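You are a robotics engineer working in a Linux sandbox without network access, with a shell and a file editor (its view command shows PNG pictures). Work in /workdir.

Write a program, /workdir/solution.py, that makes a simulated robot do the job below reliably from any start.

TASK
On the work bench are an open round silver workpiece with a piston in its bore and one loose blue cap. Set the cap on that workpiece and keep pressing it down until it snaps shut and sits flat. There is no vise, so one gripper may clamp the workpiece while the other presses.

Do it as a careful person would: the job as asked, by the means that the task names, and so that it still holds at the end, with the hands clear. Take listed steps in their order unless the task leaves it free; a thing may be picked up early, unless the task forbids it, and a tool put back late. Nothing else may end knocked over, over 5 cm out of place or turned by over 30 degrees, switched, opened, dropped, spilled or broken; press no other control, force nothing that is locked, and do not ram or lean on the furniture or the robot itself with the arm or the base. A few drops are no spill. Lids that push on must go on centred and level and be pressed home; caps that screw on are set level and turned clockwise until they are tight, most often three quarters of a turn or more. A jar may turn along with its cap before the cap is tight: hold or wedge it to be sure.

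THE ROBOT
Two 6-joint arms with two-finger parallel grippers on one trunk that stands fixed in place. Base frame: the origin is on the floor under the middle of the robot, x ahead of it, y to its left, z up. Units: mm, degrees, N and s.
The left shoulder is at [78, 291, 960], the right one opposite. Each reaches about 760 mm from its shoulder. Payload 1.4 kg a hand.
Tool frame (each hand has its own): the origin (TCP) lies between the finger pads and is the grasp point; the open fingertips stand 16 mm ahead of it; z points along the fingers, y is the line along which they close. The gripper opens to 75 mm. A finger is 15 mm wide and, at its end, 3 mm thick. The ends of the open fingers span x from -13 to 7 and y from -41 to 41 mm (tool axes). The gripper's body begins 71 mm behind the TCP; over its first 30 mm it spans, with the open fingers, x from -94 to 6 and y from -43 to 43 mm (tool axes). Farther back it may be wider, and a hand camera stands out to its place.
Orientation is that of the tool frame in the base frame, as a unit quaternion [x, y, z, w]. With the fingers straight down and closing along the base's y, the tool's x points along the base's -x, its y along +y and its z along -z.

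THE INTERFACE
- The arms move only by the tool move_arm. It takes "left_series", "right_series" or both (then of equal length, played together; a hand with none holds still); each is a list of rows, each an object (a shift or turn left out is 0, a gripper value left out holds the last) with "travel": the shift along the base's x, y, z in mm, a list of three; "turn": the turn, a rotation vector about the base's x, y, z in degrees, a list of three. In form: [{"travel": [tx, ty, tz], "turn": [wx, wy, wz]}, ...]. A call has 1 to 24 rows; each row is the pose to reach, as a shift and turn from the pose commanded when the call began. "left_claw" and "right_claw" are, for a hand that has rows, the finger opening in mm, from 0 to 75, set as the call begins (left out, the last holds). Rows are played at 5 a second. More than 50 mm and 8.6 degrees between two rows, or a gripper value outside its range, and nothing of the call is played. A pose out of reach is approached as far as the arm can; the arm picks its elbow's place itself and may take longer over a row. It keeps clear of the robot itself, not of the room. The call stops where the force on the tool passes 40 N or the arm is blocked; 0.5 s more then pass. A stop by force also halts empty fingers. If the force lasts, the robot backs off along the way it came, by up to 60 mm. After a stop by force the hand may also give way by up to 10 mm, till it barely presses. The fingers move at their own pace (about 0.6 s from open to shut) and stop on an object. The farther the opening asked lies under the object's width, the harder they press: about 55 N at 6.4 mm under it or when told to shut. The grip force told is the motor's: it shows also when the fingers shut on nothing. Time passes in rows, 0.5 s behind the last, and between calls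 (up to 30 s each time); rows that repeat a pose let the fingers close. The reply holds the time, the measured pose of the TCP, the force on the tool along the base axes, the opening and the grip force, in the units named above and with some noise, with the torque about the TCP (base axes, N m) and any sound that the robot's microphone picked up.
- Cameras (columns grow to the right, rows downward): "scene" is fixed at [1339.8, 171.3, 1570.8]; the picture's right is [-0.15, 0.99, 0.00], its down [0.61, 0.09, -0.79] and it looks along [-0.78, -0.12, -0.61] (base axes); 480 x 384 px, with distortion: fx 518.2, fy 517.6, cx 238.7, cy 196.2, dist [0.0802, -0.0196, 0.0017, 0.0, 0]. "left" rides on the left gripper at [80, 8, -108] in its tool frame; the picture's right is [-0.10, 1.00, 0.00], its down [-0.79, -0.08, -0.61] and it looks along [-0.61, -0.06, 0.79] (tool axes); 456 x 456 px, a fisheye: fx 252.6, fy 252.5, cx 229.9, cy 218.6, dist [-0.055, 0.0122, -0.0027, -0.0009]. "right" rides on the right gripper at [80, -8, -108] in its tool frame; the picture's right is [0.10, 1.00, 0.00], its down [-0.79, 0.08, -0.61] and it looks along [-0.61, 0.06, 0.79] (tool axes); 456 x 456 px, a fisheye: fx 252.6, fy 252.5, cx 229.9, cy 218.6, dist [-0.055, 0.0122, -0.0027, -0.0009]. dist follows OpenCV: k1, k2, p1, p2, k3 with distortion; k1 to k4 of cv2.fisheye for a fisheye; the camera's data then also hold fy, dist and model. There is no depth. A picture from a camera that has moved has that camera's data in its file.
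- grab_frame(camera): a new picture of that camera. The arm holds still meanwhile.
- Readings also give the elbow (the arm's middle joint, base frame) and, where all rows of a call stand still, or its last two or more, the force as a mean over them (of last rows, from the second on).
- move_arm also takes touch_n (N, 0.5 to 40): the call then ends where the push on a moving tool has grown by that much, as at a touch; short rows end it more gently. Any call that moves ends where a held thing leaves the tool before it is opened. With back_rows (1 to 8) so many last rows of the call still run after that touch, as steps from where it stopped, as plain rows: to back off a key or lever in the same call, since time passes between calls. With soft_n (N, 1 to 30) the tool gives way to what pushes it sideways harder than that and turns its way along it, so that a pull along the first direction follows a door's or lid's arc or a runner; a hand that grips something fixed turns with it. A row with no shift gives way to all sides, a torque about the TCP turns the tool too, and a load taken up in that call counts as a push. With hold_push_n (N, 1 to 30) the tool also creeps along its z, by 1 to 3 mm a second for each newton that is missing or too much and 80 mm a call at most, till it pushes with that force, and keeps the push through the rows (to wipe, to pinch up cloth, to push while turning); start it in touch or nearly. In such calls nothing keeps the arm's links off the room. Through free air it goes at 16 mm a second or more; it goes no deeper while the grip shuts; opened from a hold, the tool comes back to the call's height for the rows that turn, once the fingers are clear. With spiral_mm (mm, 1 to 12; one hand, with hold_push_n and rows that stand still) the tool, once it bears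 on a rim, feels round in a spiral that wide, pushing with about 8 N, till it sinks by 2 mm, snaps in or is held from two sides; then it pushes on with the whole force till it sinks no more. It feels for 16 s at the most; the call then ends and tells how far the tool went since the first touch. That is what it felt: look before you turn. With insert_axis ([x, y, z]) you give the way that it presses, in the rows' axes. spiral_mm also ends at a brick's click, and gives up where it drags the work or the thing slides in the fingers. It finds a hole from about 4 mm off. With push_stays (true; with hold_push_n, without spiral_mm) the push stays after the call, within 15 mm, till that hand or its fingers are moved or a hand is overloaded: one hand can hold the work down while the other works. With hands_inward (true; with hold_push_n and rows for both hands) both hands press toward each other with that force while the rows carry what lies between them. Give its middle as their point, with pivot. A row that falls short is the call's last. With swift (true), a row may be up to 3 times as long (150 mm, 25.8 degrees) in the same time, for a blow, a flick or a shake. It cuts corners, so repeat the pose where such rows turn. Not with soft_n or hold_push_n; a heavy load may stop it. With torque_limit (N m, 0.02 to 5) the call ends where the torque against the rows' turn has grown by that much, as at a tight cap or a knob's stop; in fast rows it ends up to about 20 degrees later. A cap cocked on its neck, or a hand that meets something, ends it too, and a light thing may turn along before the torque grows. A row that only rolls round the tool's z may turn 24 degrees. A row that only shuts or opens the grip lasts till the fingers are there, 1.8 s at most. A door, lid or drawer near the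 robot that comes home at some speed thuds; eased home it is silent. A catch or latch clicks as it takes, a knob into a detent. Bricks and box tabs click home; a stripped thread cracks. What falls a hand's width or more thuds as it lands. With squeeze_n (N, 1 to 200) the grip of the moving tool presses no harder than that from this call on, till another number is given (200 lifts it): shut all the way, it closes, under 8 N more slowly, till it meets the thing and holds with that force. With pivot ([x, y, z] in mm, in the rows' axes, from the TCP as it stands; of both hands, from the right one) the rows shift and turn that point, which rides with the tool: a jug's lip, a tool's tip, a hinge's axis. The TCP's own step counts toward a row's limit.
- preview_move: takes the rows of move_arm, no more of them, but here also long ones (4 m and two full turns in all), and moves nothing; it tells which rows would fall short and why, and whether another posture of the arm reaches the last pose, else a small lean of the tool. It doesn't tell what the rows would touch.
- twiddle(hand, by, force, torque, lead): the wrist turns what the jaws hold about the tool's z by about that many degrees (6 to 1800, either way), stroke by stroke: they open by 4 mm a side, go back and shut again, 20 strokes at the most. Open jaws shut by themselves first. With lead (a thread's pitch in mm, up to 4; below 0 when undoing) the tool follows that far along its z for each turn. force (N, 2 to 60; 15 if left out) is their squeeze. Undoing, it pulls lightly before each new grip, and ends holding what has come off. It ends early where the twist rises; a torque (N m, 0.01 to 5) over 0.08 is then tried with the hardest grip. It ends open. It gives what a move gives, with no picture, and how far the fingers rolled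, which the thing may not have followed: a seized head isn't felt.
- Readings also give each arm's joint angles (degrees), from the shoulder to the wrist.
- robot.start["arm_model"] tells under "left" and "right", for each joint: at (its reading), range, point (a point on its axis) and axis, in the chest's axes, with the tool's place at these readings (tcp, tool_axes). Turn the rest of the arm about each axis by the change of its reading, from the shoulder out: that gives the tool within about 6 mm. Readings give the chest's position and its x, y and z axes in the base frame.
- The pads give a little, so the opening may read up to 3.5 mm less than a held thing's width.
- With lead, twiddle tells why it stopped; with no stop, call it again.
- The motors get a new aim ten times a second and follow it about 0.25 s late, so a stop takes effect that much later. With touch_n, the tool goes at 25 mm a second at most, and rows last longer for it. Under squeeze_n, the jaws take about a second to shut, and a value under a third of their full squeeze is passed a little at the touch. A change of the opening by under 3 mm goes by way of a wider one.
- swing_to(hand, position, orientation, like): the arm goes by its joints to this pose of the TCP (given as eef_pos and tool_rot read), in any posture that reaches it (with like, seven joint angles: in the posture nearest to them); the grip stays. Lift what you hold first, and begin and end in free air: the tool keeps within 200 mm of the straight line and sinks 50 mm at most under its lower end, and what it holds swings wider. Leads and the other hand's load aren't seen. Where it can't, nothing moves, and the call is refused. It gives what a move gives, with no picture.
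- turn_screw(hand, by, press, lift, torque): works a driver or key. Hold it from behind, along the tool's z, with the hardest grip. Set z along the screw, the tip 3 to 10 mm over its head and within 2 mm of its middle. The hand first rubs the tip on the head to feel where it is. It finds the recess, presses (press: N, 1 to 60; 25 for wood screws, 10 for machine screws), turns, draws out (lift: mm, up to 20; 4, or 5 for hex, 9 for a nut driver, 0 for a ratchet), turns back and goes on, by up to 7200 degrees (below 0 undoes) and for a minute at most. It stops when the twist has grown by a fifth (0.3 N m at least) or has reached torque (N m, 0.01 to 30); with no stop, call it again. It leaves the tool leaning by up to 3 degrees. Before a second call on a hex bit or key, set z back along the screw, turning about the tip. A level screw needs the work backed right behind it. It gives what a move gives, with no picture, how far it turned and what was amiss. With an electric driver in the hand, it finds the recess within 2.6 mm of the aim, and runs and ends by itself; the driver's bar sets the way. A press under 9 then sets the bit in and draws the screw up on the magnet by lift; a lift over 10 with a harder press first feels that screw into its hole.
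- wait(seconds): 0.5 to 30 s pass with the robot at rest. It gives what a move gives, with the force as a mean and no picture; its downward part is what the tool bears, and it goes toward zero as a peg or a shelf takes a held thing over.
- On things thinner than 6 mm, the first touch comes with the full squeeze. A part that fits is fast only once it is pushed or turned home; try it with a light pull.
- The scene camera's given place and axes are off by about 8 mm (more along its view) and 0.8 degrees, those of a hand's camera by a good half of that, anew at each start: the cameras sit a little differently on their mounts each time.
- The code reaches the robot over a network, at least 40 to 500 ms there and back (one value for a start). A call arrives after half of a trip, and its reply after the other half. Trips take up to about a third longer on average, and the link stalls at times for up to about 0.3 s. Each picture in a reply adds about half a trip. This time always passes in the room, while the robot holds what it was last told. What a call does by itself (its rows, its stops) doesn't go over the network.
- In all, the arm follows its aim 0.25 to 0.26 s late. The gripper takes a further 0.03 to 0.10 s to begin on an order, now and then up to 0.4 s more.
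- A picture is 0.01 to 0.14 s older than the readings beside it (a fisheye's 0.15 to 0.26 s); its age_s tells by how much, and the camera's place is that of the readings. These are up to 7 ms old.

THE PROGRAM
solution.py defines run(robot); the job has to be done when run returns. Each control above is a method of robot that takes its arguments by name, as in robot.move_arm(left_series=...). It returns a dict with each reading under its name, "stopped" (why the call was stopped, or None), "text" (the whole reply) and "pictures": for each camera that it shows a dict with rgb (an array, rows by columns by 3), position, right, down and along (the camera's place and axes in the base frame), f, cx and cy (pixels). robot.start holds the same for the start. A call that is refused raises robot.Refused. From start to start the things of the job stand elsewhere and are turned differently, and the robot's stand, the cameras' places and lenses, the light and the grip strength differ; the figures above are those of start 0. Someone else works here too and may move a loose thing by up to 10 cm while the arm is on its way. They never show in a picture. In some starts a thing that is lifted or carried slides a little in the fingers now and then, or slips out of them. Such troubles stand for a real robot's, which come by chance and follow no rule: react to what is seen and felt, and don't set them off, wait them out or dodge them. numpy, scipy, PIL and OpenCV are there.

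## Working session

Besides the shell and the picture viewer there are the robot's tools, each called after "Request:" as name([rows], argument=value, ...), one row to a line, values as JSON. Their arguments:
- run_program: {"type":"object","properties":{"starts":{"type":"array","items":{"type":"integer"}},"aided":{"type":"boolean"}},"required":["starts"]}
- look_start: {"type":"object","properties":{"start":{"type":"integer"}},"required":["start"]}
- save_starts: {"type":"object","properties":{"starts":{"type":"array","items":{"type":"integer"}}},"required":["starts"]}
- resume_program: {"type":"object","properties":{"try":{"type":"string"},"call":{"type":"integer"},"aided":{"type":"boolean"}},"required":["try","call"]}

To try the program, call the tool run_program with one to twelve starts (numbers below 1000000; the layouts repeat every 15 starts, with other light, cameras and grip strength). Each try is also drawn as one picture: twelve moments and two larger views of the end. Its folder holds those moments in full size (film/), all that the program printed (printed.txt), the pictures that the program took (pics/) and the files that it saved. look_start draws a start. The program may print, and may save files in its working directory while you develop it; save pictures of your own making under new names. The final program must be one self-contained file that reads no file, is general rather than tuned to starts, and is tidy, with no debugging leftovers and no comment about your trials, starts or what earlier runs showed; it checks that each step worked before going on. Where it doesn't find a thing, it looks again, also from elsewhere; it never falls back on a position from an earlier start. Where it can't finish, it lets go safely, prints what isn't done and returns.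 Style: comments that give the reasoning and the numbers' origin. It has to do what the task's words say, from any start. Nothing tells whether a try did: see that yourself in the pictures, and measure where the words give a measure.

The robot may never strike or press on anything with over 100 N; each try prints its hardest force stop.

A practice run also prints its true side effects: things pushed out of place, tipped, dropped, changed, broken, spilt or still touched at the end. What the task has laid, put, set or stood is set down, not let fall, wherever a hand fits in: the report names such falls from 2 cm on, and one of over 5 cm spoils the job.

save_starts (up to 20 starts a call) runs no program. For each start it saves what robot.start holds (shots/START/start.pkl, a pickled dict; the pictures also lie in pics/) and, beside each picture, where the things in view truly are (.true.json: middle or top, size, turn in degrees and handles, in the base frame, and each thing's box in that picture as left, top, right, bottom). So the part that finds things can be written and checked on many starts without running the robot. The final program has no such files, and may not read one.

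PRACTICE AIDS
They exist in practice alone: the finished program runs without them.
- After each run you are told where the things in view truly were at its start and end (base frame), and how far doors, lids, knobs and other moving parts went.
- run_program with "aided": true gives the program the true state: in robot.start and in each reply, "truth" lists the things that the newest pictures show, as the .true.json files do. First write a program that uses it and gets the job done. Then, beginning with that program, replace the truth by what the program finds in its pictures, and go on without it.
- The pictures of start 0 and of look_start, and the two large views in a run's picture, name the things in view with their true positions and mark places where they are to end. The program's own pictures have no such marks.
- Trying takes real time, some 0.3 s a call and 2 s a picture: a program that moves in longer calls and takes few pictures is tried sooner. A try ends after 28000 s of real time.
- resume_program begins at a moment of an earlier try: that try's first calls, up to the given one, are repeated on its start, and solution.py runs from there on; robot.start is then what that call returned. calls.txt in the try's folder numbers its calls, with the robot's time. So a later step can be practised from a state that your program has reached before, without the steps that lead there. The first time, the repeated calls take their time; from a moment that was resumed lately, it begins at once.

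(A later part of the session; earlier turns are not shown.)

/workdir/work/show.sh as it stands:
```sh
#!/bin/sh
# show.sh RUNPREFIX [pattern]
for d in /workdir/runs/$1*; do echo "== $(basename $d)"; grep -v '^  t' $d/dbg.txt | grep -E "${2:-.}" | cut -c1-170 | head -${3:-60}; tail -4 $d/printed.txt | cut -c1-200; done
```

Request:
run_program(starts=[3,1,25,21,27,29], aided=true)

```text
start 3: the program ran to its end; ended at 167 s after 84 calls; force stops 0; side effects: none; picture: runs/025_start3/film.png
truly, at the start (base frame, mm): capped workpiece middle [573.0, 50.0, 797.0], turned -90.0 degrees; fitted piston middle [573.0, 50.0, 800.0], turned -170.0 degrees; cap middle [610.0, -80.0, 791.0], turned -90.0 degrees
truly, at the end (base frame, mm): capped workpiece middle [579.0, 53.0, 797.0], turned -89.0 degrees; cap middle [579.0, 53.0, 813.0], turned -77.0 degrees; fitted piston middle [579.0, 53.0, 800.0], turned -168.0 degrees
truly, parts that move: kitchen scale tare button slides from 0 (shut) to 2 (open) mm: -0 at the start, -0 to -0 on the way, -0 at the end

start 1: the program ran to its end; ended at 358 s after 181 calls; force stops 0; side effects: none; picture: runs/025_start1/film.png
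truly, at the start (base frame, mm): capped workpiece middle [700.0, 78.0, 797.0], turned -90.0 degrees; fitted piston middle [700.0, 78.0, 800.0], turned -170.0 degrees
truly, at the end (base frame, mm): capped workpiece middle [699.0, 79.0, 797.0], turned -91.0 degrees; cap middle [699.0, 79.0, 813.0], turned -72.0 degrees
truly, parts that move: kitchen scale tare button slides from 0 (shut) to 2 (open) mm: -0 at the start, -0 to -0 on the way, -0 at the end

start 25: the program crashed; ended at 387 s after 217 calls; force stops 0; side effects: capped silver/cap tipped; picture: runs/025_start25/film.png
truly, at the start (base frame, mm): capped workpiece middle [723.0, 0.0, 797.0], turned -90.0 degrees; cap middle [710.0, -130.0, 791.0], turned -90.0 degrees
truly, at the end (base frame, mm): capped workpiece middle [749.0, 11.0, 797.0], turned -91.0 degrees
truly, parts that move: kitchen scale tare button slides from 0 (shut) to 2 (open) mm: -0 at the start, -0 to -0 on the way, -0 at the end
Traceback (most recent call last):
  File "solution.py", line 1018, in run
    Job(robot).do()
    ~~~~~~~~~~~~~^^
  File "solution.py", line 1001, in do
    self.recover(setback)
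    ~~~~~~~~~~~~^^^^^^^^^
  File "solution.py", line 981, in recover
    self.survey()
    ~~~~~~~~~~~^^
  File "solution.py", line 703, in survey
    raise Unfinished("the %s is nowhere to be seen" % ("cap" if cap is None else "workpiece"))
<run_path>.Unfinished: the workpiece is nowhere to be seen

start 21: the program ran to its end; ended at 113 s after 75 calls; force stops 0; side effects: none; picture: runs/025_start21/film.png
truly, at the start (base frame, mm): capped workpiece middle [566.0, 50.0, 797.0], turned -90.0 degrees; fitted piston middle [566.0, 50.0, 800.0], turned -170.0 degrees; cap middle [610.0, -80.0, 791.0], turned -90.0 degrees
truly, at the end (base frame, mm): capped workpiece middle [567.0, 50.0, 797.0], turned -89.0 degrees; cap middle [567.0, 50.0, 813.0], turned -77.0 degrees; fitted piston middle [566.0, 50.0, 800.0], turned -168.0 degrees
truly, parts that move: kitchen scale tare button slides from 0 (shut) to 2 (open) mm: -0 at the start, -0 to -0 on the way, -0 at the end

start 27: the program ran to its end; ended at 125 s after 63 calls; force stops 0; side effects: none; picture: runs/025_start27/film.png
truly, at the start (base frame, mm): capped workpiece middle [600.0, 89.0, 797.0], turned -90.0 degrees; fitted piston middle [600.0, 89.0, 800.0], turned -170.0 degrees; cap middle [610.0, -80.0, 791.0], turned -90.0 degrees
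truly, at the end (base frame, mm): capped workpiece middle [598.0, 89.0, 797.0], turned -91.0 degrees; cap middle [598.0, 89.0, 813.0], turned -76.0 degrees; fitted piston middle [598.0, 89.0, 800.0], turned -169.0 degrees
truly, parts that move: measure button slides from 0 (shut) to 4 (open) mm: -0 at the start, -0 to -0 on the way, -0 at the end; kitchen scale tare button slides from 0 (shut) to 2 (open) mm: -0 at the start, -0 to -0 on the way, -0 at the end

start 29: the program ran to its end; ended at 358 s after 193 calls; force stops 0; side effects: none; picture: runs/025_start29/film.png
truly, at the start (base frame, mm): capped workpiece middle [683.0, 50.0, 797.0], turned -90.0 degrees; cap middle [660.0, -80.0, 791.0], turned -90.0 degrees; fitted piston middle [683.0, 50.0, 800.0], turned -170.0 degrees
truly, at the end (base frame, mm): capped workpiece middle [683.0, 50.0, 797.0], turned -90.0 degrees; fitted piston middle [683.0, 50.0, 800.0], turned -170.0 degrees
```

```bash
cd /workdir/work; sh show.sh 025 'survey|spot|grip miss|offset|landed|drawn|press|final|!!' 22 | sed 's/array//g'
```

```text
== 025_start1
survey [744.6 -57.9 760.6] [(([427.8,   8.3, 779.9]), 0.41), (([716.1,  65.6, 794.4]), 0.55)]
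!!  ['right hand out of reach, approached as far as the arm can: row 3 (row 3: the arm is stretched; short by 4.0 mm and 0.0 degrees)']
grip miss [-0.8  0.2 -1.5]
grip miss [-0.4  0.   0.9]
grip miss [-1.4 -0.4 -1.2]
spot [624.  -32.8 787.7]
grip miss [-0.3  0.5  0.5]
offset [-9.5 -1.  17.3] TRUE [-9.8 -2.3 17. ] tilt 1 W [700.  78.]
offset [-8.4 -0.1  5.5] TRUE [-9.5 -0.1  6. ] tilt 1 W [700.  78.]
[pic 17] landed [-12.    0.2  -1.3] Fz 2.9 TRUE [-13.9   0.5   0. ] tilt 1 W [700.  78.]
!!  ['heard: snap']
[pic 18] drawn [-0.   0.2 -4.3] Fz 3.4 TRUE [ 0.  0. -3.] tilt 1 W [698.  79.]
pressed 13 True gap -0.2 tilt 0.4 [-0.5 -0.1 -4. ] Fz 2.9 TRUE [ 0.  0. -3.] tilt 0 W [698.  79.]
[pic 20] final [701.7  77.4 822.6] [-1.4 -1.5] 0.91 gap -0.6 1.72 TRUE [ 0.  0. -3.] tilt 0 W [699.  79.]
== 025_start21
survey [609.  -76.1 766.6] [(([561.6,  55.5, 785.6]), 0.63), (([558.9,  62.6, 763.1]), 0.79)]
grip miss [-0.2  0.1  1.2]
offset [-7.5  4.3 13.9] TRUE [-8.   4.2 13. ] tilt 1 W [566.  50.]
offset [-9.3  2.7  4.1] TRUE [-9.2  2.5  3. ] tilt 0 W [566.  50.]
offset [-7.3 -1.1  6. ] TRUE [-7.8 -0.9  6. ] tilt 0 W [566.  50.]
offset [-9.1 -1.1  3. ] TRUE [-9.2 -1.1  3. ] tilt 1 W [566.  50.]
offset [-9.  -1.1  3. ] TRUE [-9.2 -1.1  2. ] tilt 1 W [566.  50.]
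offset [-8.2 -1.   5.3] TRUE [-9.2 -1.1  2. ] tilt 1 W [566.  50.]
offset [-9.5 -0.9  4.3] TRUE [-11.4  -0.8   1. ] tilt 1 W [566.  50.]
offset [-9.3 -0.7  7.3] TRUE [-11.4  -0.8   4. ] tilt 1 W [566.  50.]
[pic 15] landed [-12.4  -1.    4.3] Fz 3.5 TRUE [-12.8  -1.1   1. ] tilt 2 W [566.  50.]
[pic 16] drawn [2.7 0.2 2.4] Fz 4.6 TRUE [ 0.8 -0.6 -2. ] tilt 2 W [567.  51.]
!!  ['heard: snap']
pressed 13 True gap 0.0 tilt 0.2 [ 2.7 -0.9  0.7] Fz 3.2 TRUE [ 0.  0. -3.] tilt 0 W [568.  51.]
[pic 18] final [577.2  45.4 803.7] [0.2 0.2] 1.00 gap 0.2 1.95 TRUE [ 0.  0. -3.] tilt 0 W [567.  50.]
== 025_start25
survey [ 733.  -117.   784.8] [(([732.9,  15.7, 804.4]), 0.58), (([575. , 161.8, 806.7]), 0.38)]
grip miss [-1.3 -0.2  1.5]
offset [-11.6   0.9  12.6] TRUE [-10.8   0.4  12. ] tilt 10 W [723.   0.]
offset [-10.2   0.8   9. ] TRUE [-8.5  0.5  8. ] tilt 11 W [723.   0.]
[pic 9] landed [-14.9   1.2  -0.1] Fz 4.1 TRUE [-13.9   0.7   1. ] tilt 9 W [724.   0.]
[pic 10] drawn [ 3.8 -0.1 -0.1] Fz 5.3 TRUE [-12.6   1.2   2. ] tilt 10 W [739.   7.]
pressed 13 False gap -3.0 tilt 8.1 [4.8 0.6 0. ] Fz 2.5 TRUE [-17.1   1.    0. ] tilt 10 W [744.   9.]
!! setback the cap has missed the bore
!!  ['right hand out of reach, approached as far as the arm can: row 1 (row 1: the arm is stretched; short by 5.0 mm and 0.0 degrees)']
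!! setback the right hand is held up
!! setback the workpiece is out of sight
spot [ 708.3 -161.8  789.1]
survey [ 725.4 -144.4  780.4] [(([489.5, -10.2, 792.2]), 0.43), (([553.7, 125.9, 815.1]), 0.55)]
grip miss [ 0.2 -0.1 -1.6]
grip miss [-0.1 -0.1 -1.4]
!! setback the workpiece is out of sight
spot [683.7 -74.1 789. ]
survey [724.9  -1.7 766.7] [(([776.3,  43.8, 781.1]), 0.41), (([352.6, -98.1, 791.8]), 0.47)]
survey [746.8 -63.1 778.3] [(([ 518.6, -126.4,  814.5]), 0.42), (([578.8, 139.1, 781.7]), 0.52)]
survey [749.1 -73.  765.5] [(([ 634.3, -323.7,  756. ]), 0.35), (([611.1, 216.3, 759.4]), 0.43)]
survey [ 659.5 -302.7  909.6] [(([ 434.7, -229. ,  897.1]), 0.43), (([421.4, -14.5, 896.6]), 0.38)]
survey [773.9 -99.3 744.6] [(([ 514.6, -234.1,  780.8]), 0.29), (([635.9, 229.4, 774.1]), 0.36)]
    ~~~~~~~~~~~^^
  File "solution.py", line 703, in survey
    raise Unfinished("the %s is nowhere to be seen" % ("cap" if cap is None else "workpiece"))
<run_path>.Unfinished: the workpiece is nowhere to be seen
== 025_start27
survey [617.5 -72.6 784.5] [(([602.2, 106.8, 792.9]), 0.63), (([608.4,  76.3, 813.1]), 0.71)]
grip miss [-1.1  0.1  0.5]
offset [-7.5  3.3 14.6] TRUE [-9.9  3.4 15. ] tilt 0 W [600.  89.]
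offset [-10.    0.9   4.6] TRUE [-12.4   1.5   5. ] tilt 1 W [600.  89.]
[pic 9] landed [-12.4   2.1  -1.3] Fz 3.0 TRUE [-15.2   1.1   0. ] tilt 1 W [600.  89.]
!!  ['heard: snap']
[pic 10] drawn [ 0.9  0.4 -4.3] Fz 2.8 TRUE [ 0.6  0.8 -3. ] tilt 1 W [598.  88.]
pressed 13 True gap 0.1 tilt 0.6 [-1.1  0.6 -4.5] Fz 3.3 TRUE [ 0.  0. -3.] tilt 0 W [598.  88.]
[pic 12] final [602.9  91.5 820. ] [1.1 0.7] 0.99 gap 0.5 1.71 TRUE [ 0.  0. -3.] tilt 0 W [598.  89.]
== 025_start29
survey [696.  -72.1 784.4] [(([714.7,  53.5, 804.3]), 0.54), (([727.9,  21.2, 801.1]), 0.58)]
grip miss [1.3 0.5 0.9]
spot [618.4 -43.  789.9]
!! setback the cap lies too far for the left hand
grip miss [0.5 0.6 1.7]
grip miss [-0.5 -0.6 -0.7]
spot [616.3  -8.4 789. ]
!! setback the cap lies too far for the left hand
!! setback the cap lies too far for the right hand
!! setback the cap lies too far for the left hand
grip miss [1.1 0.3 1.4]
spot [618.5  -6.5 786.6]
!! setback the cap lies too far for the left hand
grip miss [-0.5  0.   1.7]
== 025_start3
survey [620.1 -70.9 784.3] [(([576. ,  59.1, 801.2]), 0.63), (([576.8,  47.6, 790.8]), 0.7)]
grip miss [-0.1 -0.1  1.2]
grip miss [-0.3  0.   0.3]
offset [-8.   2.6 14.6] TRUE [-3.3  2.3 13. ] tilt 0 W [573.  50.]
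offset [-7.9  2.5  7.4] TRUE [-4.1  2.8  6. ] tilt 0 W [573.  50.]
offset [-6.4  0.7  5.4] TRUE [-4.4  0.6  4. ] tilt 0 W [573.  50.]
offset [-7.5 -0.6  6.2] TRUE [-6.4 -0.5  5. ] tilt 0 W [573.  50.]
[pic 13] landed [-12.7  -0.4   0.6] Fz 2.0 TRUE [-10.   -0.5   0. ] tilt 2 W [573.  50.]
[pic 14] drawn [ 3.6  0.  -1.2] Fz 3.9 TRUE [ 0.  0. -1.] tilt 1 W [578.  53.]
pressed 13 False gap 1.2 tilt 0.6 [ 4.  -0.4 -0.9] Fz 3.2 TRUE [ 0.  0. -1.] tilt 1 W [579.  53.]
pressed 18 False gap 1.2 tilt 0.1 [ 4.8  0.5 -1. ] Fz 3.1 TRUE [ 0.  0. -1.] tilt 1 W [579.  53.]
!!  ['heard: snap']
pressed 24 True gap 0.1 tilt 0.4 [ 4.4 -0.4 -1.9] Fz 1.9 TRUE [ 0.  0. -3.] tilt 0 W [579.  53.]
[pic 18] final [584.   56.4 819.1] [0.8 1. ] 1.00 gap 0.2 1.77 TRUE [ 0.  0. -3.] tilt 0 W [579.  53.]
```

```bash
cd /workdir/work; ls; wc -l p*.py dev.py; cat p0_head.py p1_camera.py p2_motion.py
```

```text
a.png
base0.py
build.sh
dev.py
held.pkl
kin.py
lib.py
mont.py
p0_head.py
p1_camera.py
p2_motion.py
p3_parts.py
p4_work.py
p5_job.py
scenes.png
show.sh
slots.py
t1.py
t10.py
t11.py
t12.py
t13.py
t14.py
t15.py
t16.py
t17.py
t18.py
t19.py
t2.py
t20.py
t21.py
t22.py
t23.py
t24.py
t25.py
t3.py
t4.py
t5.py
t6.py
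t7.py
t8.py
t9.py
trueE.pkl
trueW.pkl
trueW2.pkl
vis0.py
wp.png
x1.py
x2.py
x3.py
x4.py
    8 p0_head.py
  124 p1_camera.py
  261 p2_motion.py
  116 p3_parts.py
  108 p4_work.py
  403 p5_job.py
   32 dev.py
 1052 total
"""Set the blue cap on the silver workpiece and press it home."""
import cv2
import numpy as np
from scipy.ndimage import gaussian_filter, map_coordinates
from scipy.optimize import least_squares, minimize
from scipy.spatial.transform import Rotation

UP = np.array([0.0, 0.0, 1.0])


def unit(v):
    return v / np.linalg.norm(v, axis=-1, keepdims=True)


def level(v):
    """The horizontal part of a vector."""
    return np.array([v[0], v[1], 0.0])


def turn(rotvec):
    return Rotation.from_rotvec(rotvec).as_matrix()


# ---------------------------------------------------------------- pictures

def camera_pose(picture):
    axes = np.column_stack([picture["right"], picture["down"], picture["along"]])
    return np.array(picture["position"], float), Rotation.from_matrix(axes).as_matrix()


class View:
    """One picture with its camera, at the given pose or at a corrected one."""

    def __init__(self, picture, pose=None):
        self.rgb = picture["rgb"].astype(np.float32)
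        self.eye, self.axes = pose or camera_pose(picture)
        self.focal = np.array([picture["f"], picture["fy"]])
        self.centre = np.array([picture["cx"], picture["cy"]])
        self.dist = np.array(picture["dist"], float)
        self.fisheye = picture["model"] == "fisheye"
        self.grey = gaussian_filter(self.rgb.mean(2), 0.5)

    def project(self, points):
        x, y, z = np.moveaxis((points - self.eye) @ self.axes, -1, 0)
        k = self.dist
        if self.fisheye:
            radius = np.hypot(x, y) + 1e-9
            angle = np.arctan2(radius, z)
            scale = angle * np.polyval([k[3], k[2], k[1], k[0], 1.0], angle ** 2) / radius
            u, v = x * scale, y * scale
        else:
            x, y = x / z, y / z
            r2 = x * x + y * y
            scale = np.polyval([k[4], k[1], k[0], 1.0], r2)
            u = x * scale + 2 * k[2] * x * y + k[3] * (r2 + 2 * x * x)
            v = y * scale + 2 * k[3] * x * y + k[2] * (r2 + 2 * y * y)
        return np.stack([u, v], -1) * self.focal + self.centre

    def rays(self, pixels):
        undistort = cv2.fisheye.undistortPoints if self.fisheye else cv2.undistortPoints
        lens = np.array([[self.focal[0], 0, self.centre[0]], [0, self.focal[1], self.centre[1]], [0, 0, 1]])
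        flat = undistort(np.array(pixels, float).reshape(-1, 1, 2), lens, self.dist)[:, 0]
        return unit(np.c_[flat, np.ones(len(flat))] @ self.axes.T)

    def outline(self, points, tangents):
        """Pixels of points on a curve, and the curve's normals in the picture (to its left)."""
        pixels = self.project(points)
        run = unit(self.project(points + 0.2 * tangents) - pixels)
        return pixels, np.stack([run[..., 1], -run[..., 0]], -1)


def sample(image, pixels):
    return map_coordinates(image, [pixels[..., 1], pixels[..., 0]], order=1, mode="nearest")


def rise(image, pixels, normals, half=0.7):
    """How much the image grows across an edge, along its normals."""
    return sample(image, pixels + half * normals) - sample(image, pixels - half * normals)


def snap_to_edges(image, pixels, normals, reach):
    """For each outline point the steepest rise within `reach` pixels: its place and its height."""
    steps = np.arange(-reach, reach + 0.01, 0.25)
    rises = rise(image, pixels[:, None] + steps[:, None] * normals[:, None], normals[:, None])
    height = rises.max(1)
    # The middle of the peak's upper part is steadier than its very top.
    peak = np.clip(rises - 0.6 * height[:, None], 0, None) * (np.abs(steps - steps[rises.argmax(1), None]) < 1.6)
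    found = (peak * steps).sum(1) / (peak.sum(1) + 1e-9)
    return pixels + found[:, None] * normals, height


# ---------------------------------------------------------------- the fingers

def finger_outline(opening):
    """Points and tangents (tool frame) of the fingertips' outline as the hand's camera sees it.
    Measured in its pictures: the end is 12 mm wide and 2.7 mm thick; going back, the finger
    thickens by 0.18 and widens by 0.78 mm a mm."""
    points, tangents = [], []
    for side in (1, -1):
        inner = side * opening / 2
        corners = np.array([[-6 - 0.78 * 20, inner, -4], [-6, inner, 16], [6, inner, 16],
                            [6, inner + side * 2.7, 16], [6, inner + side * (2.7 + 0.18 * 22), -6]])
        for a, b, count in zip(corners, corners[1:], (12, 4, 3, 12)):
            points += [a + (b - a) * (i + 0.5) / count for i in range(count)]
            tangents += [side * unit(b - a)] * count
    return np.array(points), np.array(tangents)


def find_mount(view, pose, opening):
    """The camera sits some mm off on its mount. Find the offset (camera axes) that puts the dark,
    open fingers where the picture shows them, and the share of their outline that agrees."""
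    points, tangents = finger_outline(opening)
    points, tangents = pose[0] + points @ pose[1].T, tangents @ pose[1].T
    normals = view.outline(points, tangents)[1]
    shade = np.log(view.grey + 8)
    steps = np.arange(-12.0, 12.1, 0.75)
    grid = np.stack(np.meshgrid(steps, steps, np.arange(-13.5, 13.6, 1.5)), -1).reshape(-1, 3)
    pixels = view.project(points - (grid @ view.axes.T)[:, None])
    mount = grid[np.clip(rise(shade, pixels, normals, 1.3), -0.3, 0.3).mean(1).argmax()]

    def drawn(p):     # the offset, and a small roll of the picture about the fingertips
        middle = points.mean(0)
        return view.project(middle + (points - middle) @ turn(view.axes[:, 2] * p[3]).T - view.axes @ p[:3])

    p = np.r_[mount, 0.0]
    for reach in (2.5, 1.5):
        edges, height = snap_to_edges(view.grey, drawn(p), normals, reach)
        weight = np.clip(height / 8, 0, 1)
        p = least_squares(lambda q: np.r_[weight * ((drawn(q) - edges) * normals).sum(1), 20 * q[3]],
                          p, loss="soft_l1", f_scale=0.3, x_scale=[1, 1, 1, 0.01]).x
    agrees = (np.abs(((drawn(p) - edges) * normals).sum(1)) < 0.7) & (height > 4)
    return p[:3], agrees.mean()


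# ---------------------------------------------------------------- moving

JOINTS = [0, 1, 3, 4, 5, 6]      # the readings hold a dummy third joint
# N m per radian with which a joint is pulled toward its aim, from how the arm gives under load.
JOINT_STIFFNESS = np.array([80.0, 80.0, 80.0, 10.0, 10.0, 10.0])
ROW_MM, ROW_DEG, MAX_ROWS = 42.0, 7.0, 24     # inside move_arm's 50 mm and 8.6 degrees a row


class Setback(Exception):
    """A step did not work; the job goes on from a fresh look."""


class Lost(Setback):
    """A part is not where it was, nor near there."""


def turn_between(start, end):
    return Rotation.from_matrix(end @ start.T).as_rotvec()


def pose_gap(start, end):
    return np.r_[end[0] - start[0], turn_between(start[1], end[1])]


def shifted(pose, step):
    return pose[0] + step[:3], turn(step[3:]) @ pose[1]


class Arm:
    """One arm: its kinematics, its camera, its last readings and the pose it was last told to take.

    The hand truly lies up to 30 mm and 6 degrees from its readings. The shift does no harm as long
    as the hand steers by its own camera. The turn is learnt from the level cap and kept in `skew`."""

    def __init__(self, side, start):
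        self.side = side
        model = start["arm_model"][side]
        chest, axes = np.array(start["chest position"]), np.array(start["chest axes"])
        self.at = np.radians(model["at"])[JOINTS]
        self.points = chest + np.array(model["point"])[JOINTS] @ axes
        self.axes = unit(np.array(model["axis"])[JOINTS] @ axes)
        self.tool = (chest + np.array(model["tcp"]) @ axes,
                     Rotation.from_matrix((np.array(model["tool_axes"]) @ axes).T).as_matrix())
        self.foot, shoulder, elbow, wrist = self.points[:4]
        self.shoulder = np.linalg.norm(level(shoulder - self.foot)), shoulder[2]
        self.span = np.linalg.norm(elbow - shoulder) + np.linalg.norm(wrist - elbow)
        from_wrist = self.tool[0] - wrist
        along = from_wrist @ self.tool[1][:, 2]
        self.from_wrist = np.array([np.sqrt(from_wrist @ from_wrist - along ** 2), 0.0, along])
        self.outward = np.array([0.0, np.sign(self.foot[1]), 0.0])
        self.read(start)
        self.aim = self.home = self.pose
        eye, eye_axes = camera_pose(start["pictures"][side])
        self.camera = (eye - self.pose[0]) @ self.pose[1], self.pose[1].T @ eye_axes      # in the tool frame
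        self.mount, self.mount_agreement, self.skew = np.zeros(3), 0.0, np.eye(3)

    def read(self, reply):
        self.pose = (np.array(reply[self.side + "_eef_pos"]),
                     Rotation.from_quat(reply[self.side + "_tool_rot"]).as_matrix())
        self.angles = np.radians(reply[self.side + "_joint angles"])[JOINTS]
        self.force = np.array(reply[self.side + "_force"])
        self.opening = reply[self.side + "_grip_width"]

    @property
    def tcp(self):
        return self.pose[0]

    @property
    def hand(self):
        """The tool's axes as they truly lie."""
        return self.pose[1] @ self.skew

    def view(self, picture):
        """The hand's picture with its camera where it truly is. The arm creeps on after a move,
        so the tool's pose is renewed from the picture's."""
        eye, eye_axes = camera_pose(picture)
        axes = eye_axes @ self.camera[1].T
        self.pose = eye - axes @ self.camera[0], axes
        return View(picture, (self.tcp + self.hand @ (self.camera[0] + self.camera[1] @ self.mount),
                              self.hand @ self.camera[1]))

    def calibrate(self, picture):
        """Learn the camera's seat from the open fingers, if they show better than before."""
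        offset, agreement = find_mount(self.view(picture), (self.tcp, self.hand), self.opening)
        if agreement > max(self.mount_agreement, 0.5):
            self.mount, self.mount_agreement = self.mount + offset, agreement
        dbg('mount', self.side, self.mount, '%.2f' % agreement)  # DEV

    def level_by(self, cap, view):
        """Learn the skew from a cap that truly lies level, unless that would make it over 9 degrees.
        Gives the view and the cap's top as they then lie."""
        tip = turn(np.cross(cap.axis, UP))
        skew = self.pose[1].T @ tip @ self.hand
        if np.degrees(Rotation.from_matrix(skew).magnitude()) > 9:
            return view, cap.top
        self.skew = skew
        view.eye, view.axes = self.tcp + tip @ (view.eye - self.tcp), tip @ view.axes
        return view, self.tcp + tip @ (cap.top - self.tcp)

    def forward(self, angles):
        """The tool's pose at these joint angles, and its Jacobian (mm and radians)."""
        spin, shift, lines = np.eye(3), np.zeros(3), []
        for point, axis, angle in zip(self.points, self.axes, angles - self.at):
            lines.append((spin @ point + shift, spin @ axis))
            step = turn(axis * angle)
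            shift, spin = shift + spin @ (point - step @ point), spin @ step
        tcp = spin @ self.tool[0] + shift
        jacobian = np.array([np.r_[np.cross(axis, tcp - point), axis] for point, axis in lines]).T
        return (tcp, spin @ self.tool[1]), jacobian

    def heading(self, place):
        return unit(level(place - self.foot))

    def distance(self, place):
        return np.linalg.norm(level(place - self.foot))

    def attitude(self, place, lean):
        """True tool axes with the fingers pointing away from the arm's foot, leaning that many
        degrees out of the vertical, and closing along a horizontal line."""
        ahead, lean = self.heading(place), np.radians(lean)
        z = ahead * np.sin(lean) - UP * np.cos(lean)
        y = np.cross(UP, ahead)
        return np.column_stack([np.cross(y, z), y, z])

    def reserve(self, place, attitude):
        """How many mm the arm could still stretch with the TCP there."""
        wrist = place - attitude @ self.skew.T @ self.from_wrist
        return self.span - np.hypot(self.distance(wrist) - self.shoulder[0], wrist[2] - self.shoulder[1])

    def lean_for(self, place, point, reserve):
        """The least lean at which this point of the tool gets to the place with so much reserve."""
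        for lean in np.arange(0.0, 80.0, 0.5):
            attitude = self.attitude(place, lean)
            if self.reserve(place - attitude @ point, attitude) >= reserve:
                break
        return lean

    def within_reach(self, place, attitude, reserve=3.0):
        """The place, drawn toward the arm's foot as far as that attitude demands."""
        while self.reserve(place, attitude) < reserve:
            place = place - self.heading(place) * (reserve + 0.1 - self.reserve(place, attitude))
        return place

    def aim_for(self, place, attitude):
        return self.within_reach(place, attitude), attitude @ self.skew.T

    def spring_for(self, newtons):
        """The step of the aim at which the soft joints press straight down with this force.
        An aim plainly below the tool would also shove it outward, by half as much again."""
        pose, jacobian = self.forward(self.angles)
        torques = jacobian[:3].T @ (-UP * newtons) / 1000.0
        return pose_gap(pose, self.forward(self.angles + torques / JOINT_STIFFNESS)[0])


class Rig:
    """Both arms behind move_arm, addressed by absolute poses."""

    def __init__(self, robot):
        self.robot = robot
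        self.arms = [Arm(side, robot.start) for side in ("right", "left")]
        self.snapped = False

    def other(self, arm):
        return self.arms[arm is self.arms[0]]

    def listen(self, reply):
        self.snapped |= any(line.startswith("heard") and "snap" in line for line in reply["text"].splitlines())
        return reply

    def picture(self, camera):
        reply = self.listen(self.robot.grab_frame(camera=camera))
        dbg_pic(self, camera, reply)  # DEV
        return reply["pictures"][camera]

    def look(self, arm, calibrate=False):
        picture = self.picture(arm.side)
        if calibrate:
            arm.calibrate(picture)
        return arm.view(picture)

    def play(self, paths, claws=None, loaded=False, **options):
        """Take the aims of the arms in `paths` through these poses, a row each."""
        for arm, path in paths.items():
            options[arm.side + "_series"] = [{"travel": gap[:3].tolist(), "turn": np.degrees(gap[3:]).tolist()}
                                             for gap in (pose_gap(arm.aim, pose) for pose in path)]
        for arm, opening in (claws or {}).items():
            options[arm.side + "_claw"] = float(opening)
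        try:
            reply = self.listen(self.robot.move_arm(**options))
        except self.robot.Refused as refusal:
            raise Setback(str(refusal))
        for arm in self.arms:
            arm.read(reply)
        for arm, path in paths.items():
            # Friction leaves a free arm up to 26 mm and 3 degrees off its aim. More than that,
            # or a stop, means that the robot has cut the aim back to about where the tool is.
            miss = pose_gap(arm.pose, path[-1])
            astray = np.linalg.norm(miss[:3]) > 36 or np.degrees(np.linalg.norm(miss[3:])) > 5
            arm.aim = arm.pose if reply["stopped"] or (astray and not loaded) else path[-1]
        dbg_move(self, paths, reply)  # DEV
        if reply["stopped"]:
            raise Setback(reply["stopped"])

    def move(self, aims, claws=None, row_mm=ROW_MM, rest=2, **options):
        """Take the aims straight to new poses, and rest there for some rows."""
        gaps = {arm: pose_gap(arm.aim, aim) for arm, aim in aims.items()}
        rows = max(max(np.linalg.norm(gap[:3]) / row_mm, np.degrees(np.linalg.norm(gap[3:])) / ROW_DEG, 1.0)
                   for gap in gaps.values())
        shares = np.r_[np.linspace(0.0, 1.0, int(np.ceil(rows)) + 1)[1:], np.ones(rest)]
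        paths = {arm: [shifted(arm.aim, gap * share) for share in shares] for arm, gap in gaps.items()}
        for first in range(0, len(shares), MAX_ROWS):
            self.play({arm: path[first:first + MAX_ROWS] for arm, path in paths.items()}, claws, **options)

    def nudge(self, arm, step, **options):
        """Shift the aim by a few mm, gently: a jerk makes the sticking joints jump."""
        self.move({arm: (arm.aim[0] + step, arm.aim[1])}, row_mm=3.0, **options)

    def swing(self, arm, place):
        """Head for a place by the first joint alone, which keeps the tool's height and reach."""
        spin = turn(np.cross(arm.heading(arm.tcp), arm.heading(place)))
        self.move({arm: (arm.foot + spin @ (arm.aim[0] - arm.foot), spin @ arm.aim[1])}, row_mm=8.0)

    def bear(self, arm, newtons):
        """Let the tool bear straight down with a light force, or with none."""
        self.move({arm: shifted(arm.pose, arm.spring_for(newtons))}, row_mm=5.0, loaded=True)

    def stroke(self, arm, newtons):
        """Press straight down with a force that rises, stays for a second and eases off again.
        This takes one call, since an arm that stays under such a load counts as blocked."""
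        pushes = np.r_[np.linspace(4.0, newtons, 9), np.full(4, newtons), np.linspace(newtons, 3.0, 9), 3.0, 3.0]
        self.play({arm: [shifted(arm.pose, arm.spring_for(push)) for push in pushes]}, loaded=True)

    def go(self, arm, place, attitude, within=(3.0, 4.0), row_mm=20.0, **options):
        """Bring the TCP to a place in free air, within so many mm (sideways, in height).
        Friction holds the tool up to 3 mm beside its aim and 15 mm above or below it,
        so the aim is moved on by what the readings still lack."""
        place, axes = arm.aim_for(place, attitude)
        way = place - arm.tcp
        if np.linalg.norm(way) > 12 or np.degrees(np.linalg.norm(turn_between(arm.aim[1], axes))) > 1.0:
            self.move({arm: (place, axes)}, row_mm=row_mm, **options)
        stuck = False
        for _ in range(16):
            miss, height = place - arm.tcp, arm.tcp[2]
            off_height = abs(miss[2]) > within[1]
            if np.linalg.norm(miss[:2]) < within[0] and not off_height:
                return
            lift = 0.6 * miss[2] + 2.0 * np.sign(miss[2]) * (stuck and off_height)
            self.nudge(arm, np.clip(0.8 * level(miss) + UP * lift, -6.0, 6.0))
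            stuck = abs(arm.tcp[2] - height) < 0.7
            if np.linalg.norm(arm.aim[0] - arm.tcp) > 32:
                raise Setback("the %s hand is held up" % arm.side)

    def lower(self, arm, place):
        """Come straight down in small steps until the TCP is there or something bears it."""
        for _ in range(30):
            miss = place - arm.tcp
            if miss[2] > -0.5 or arm.tcp[2] - arm.aim[0][2] > 21:
                return
            self.nudge(arm, 0.6 * level(miss) - UP * np.clip(-0.4 * miss[2], 2.5, 6.0))
```

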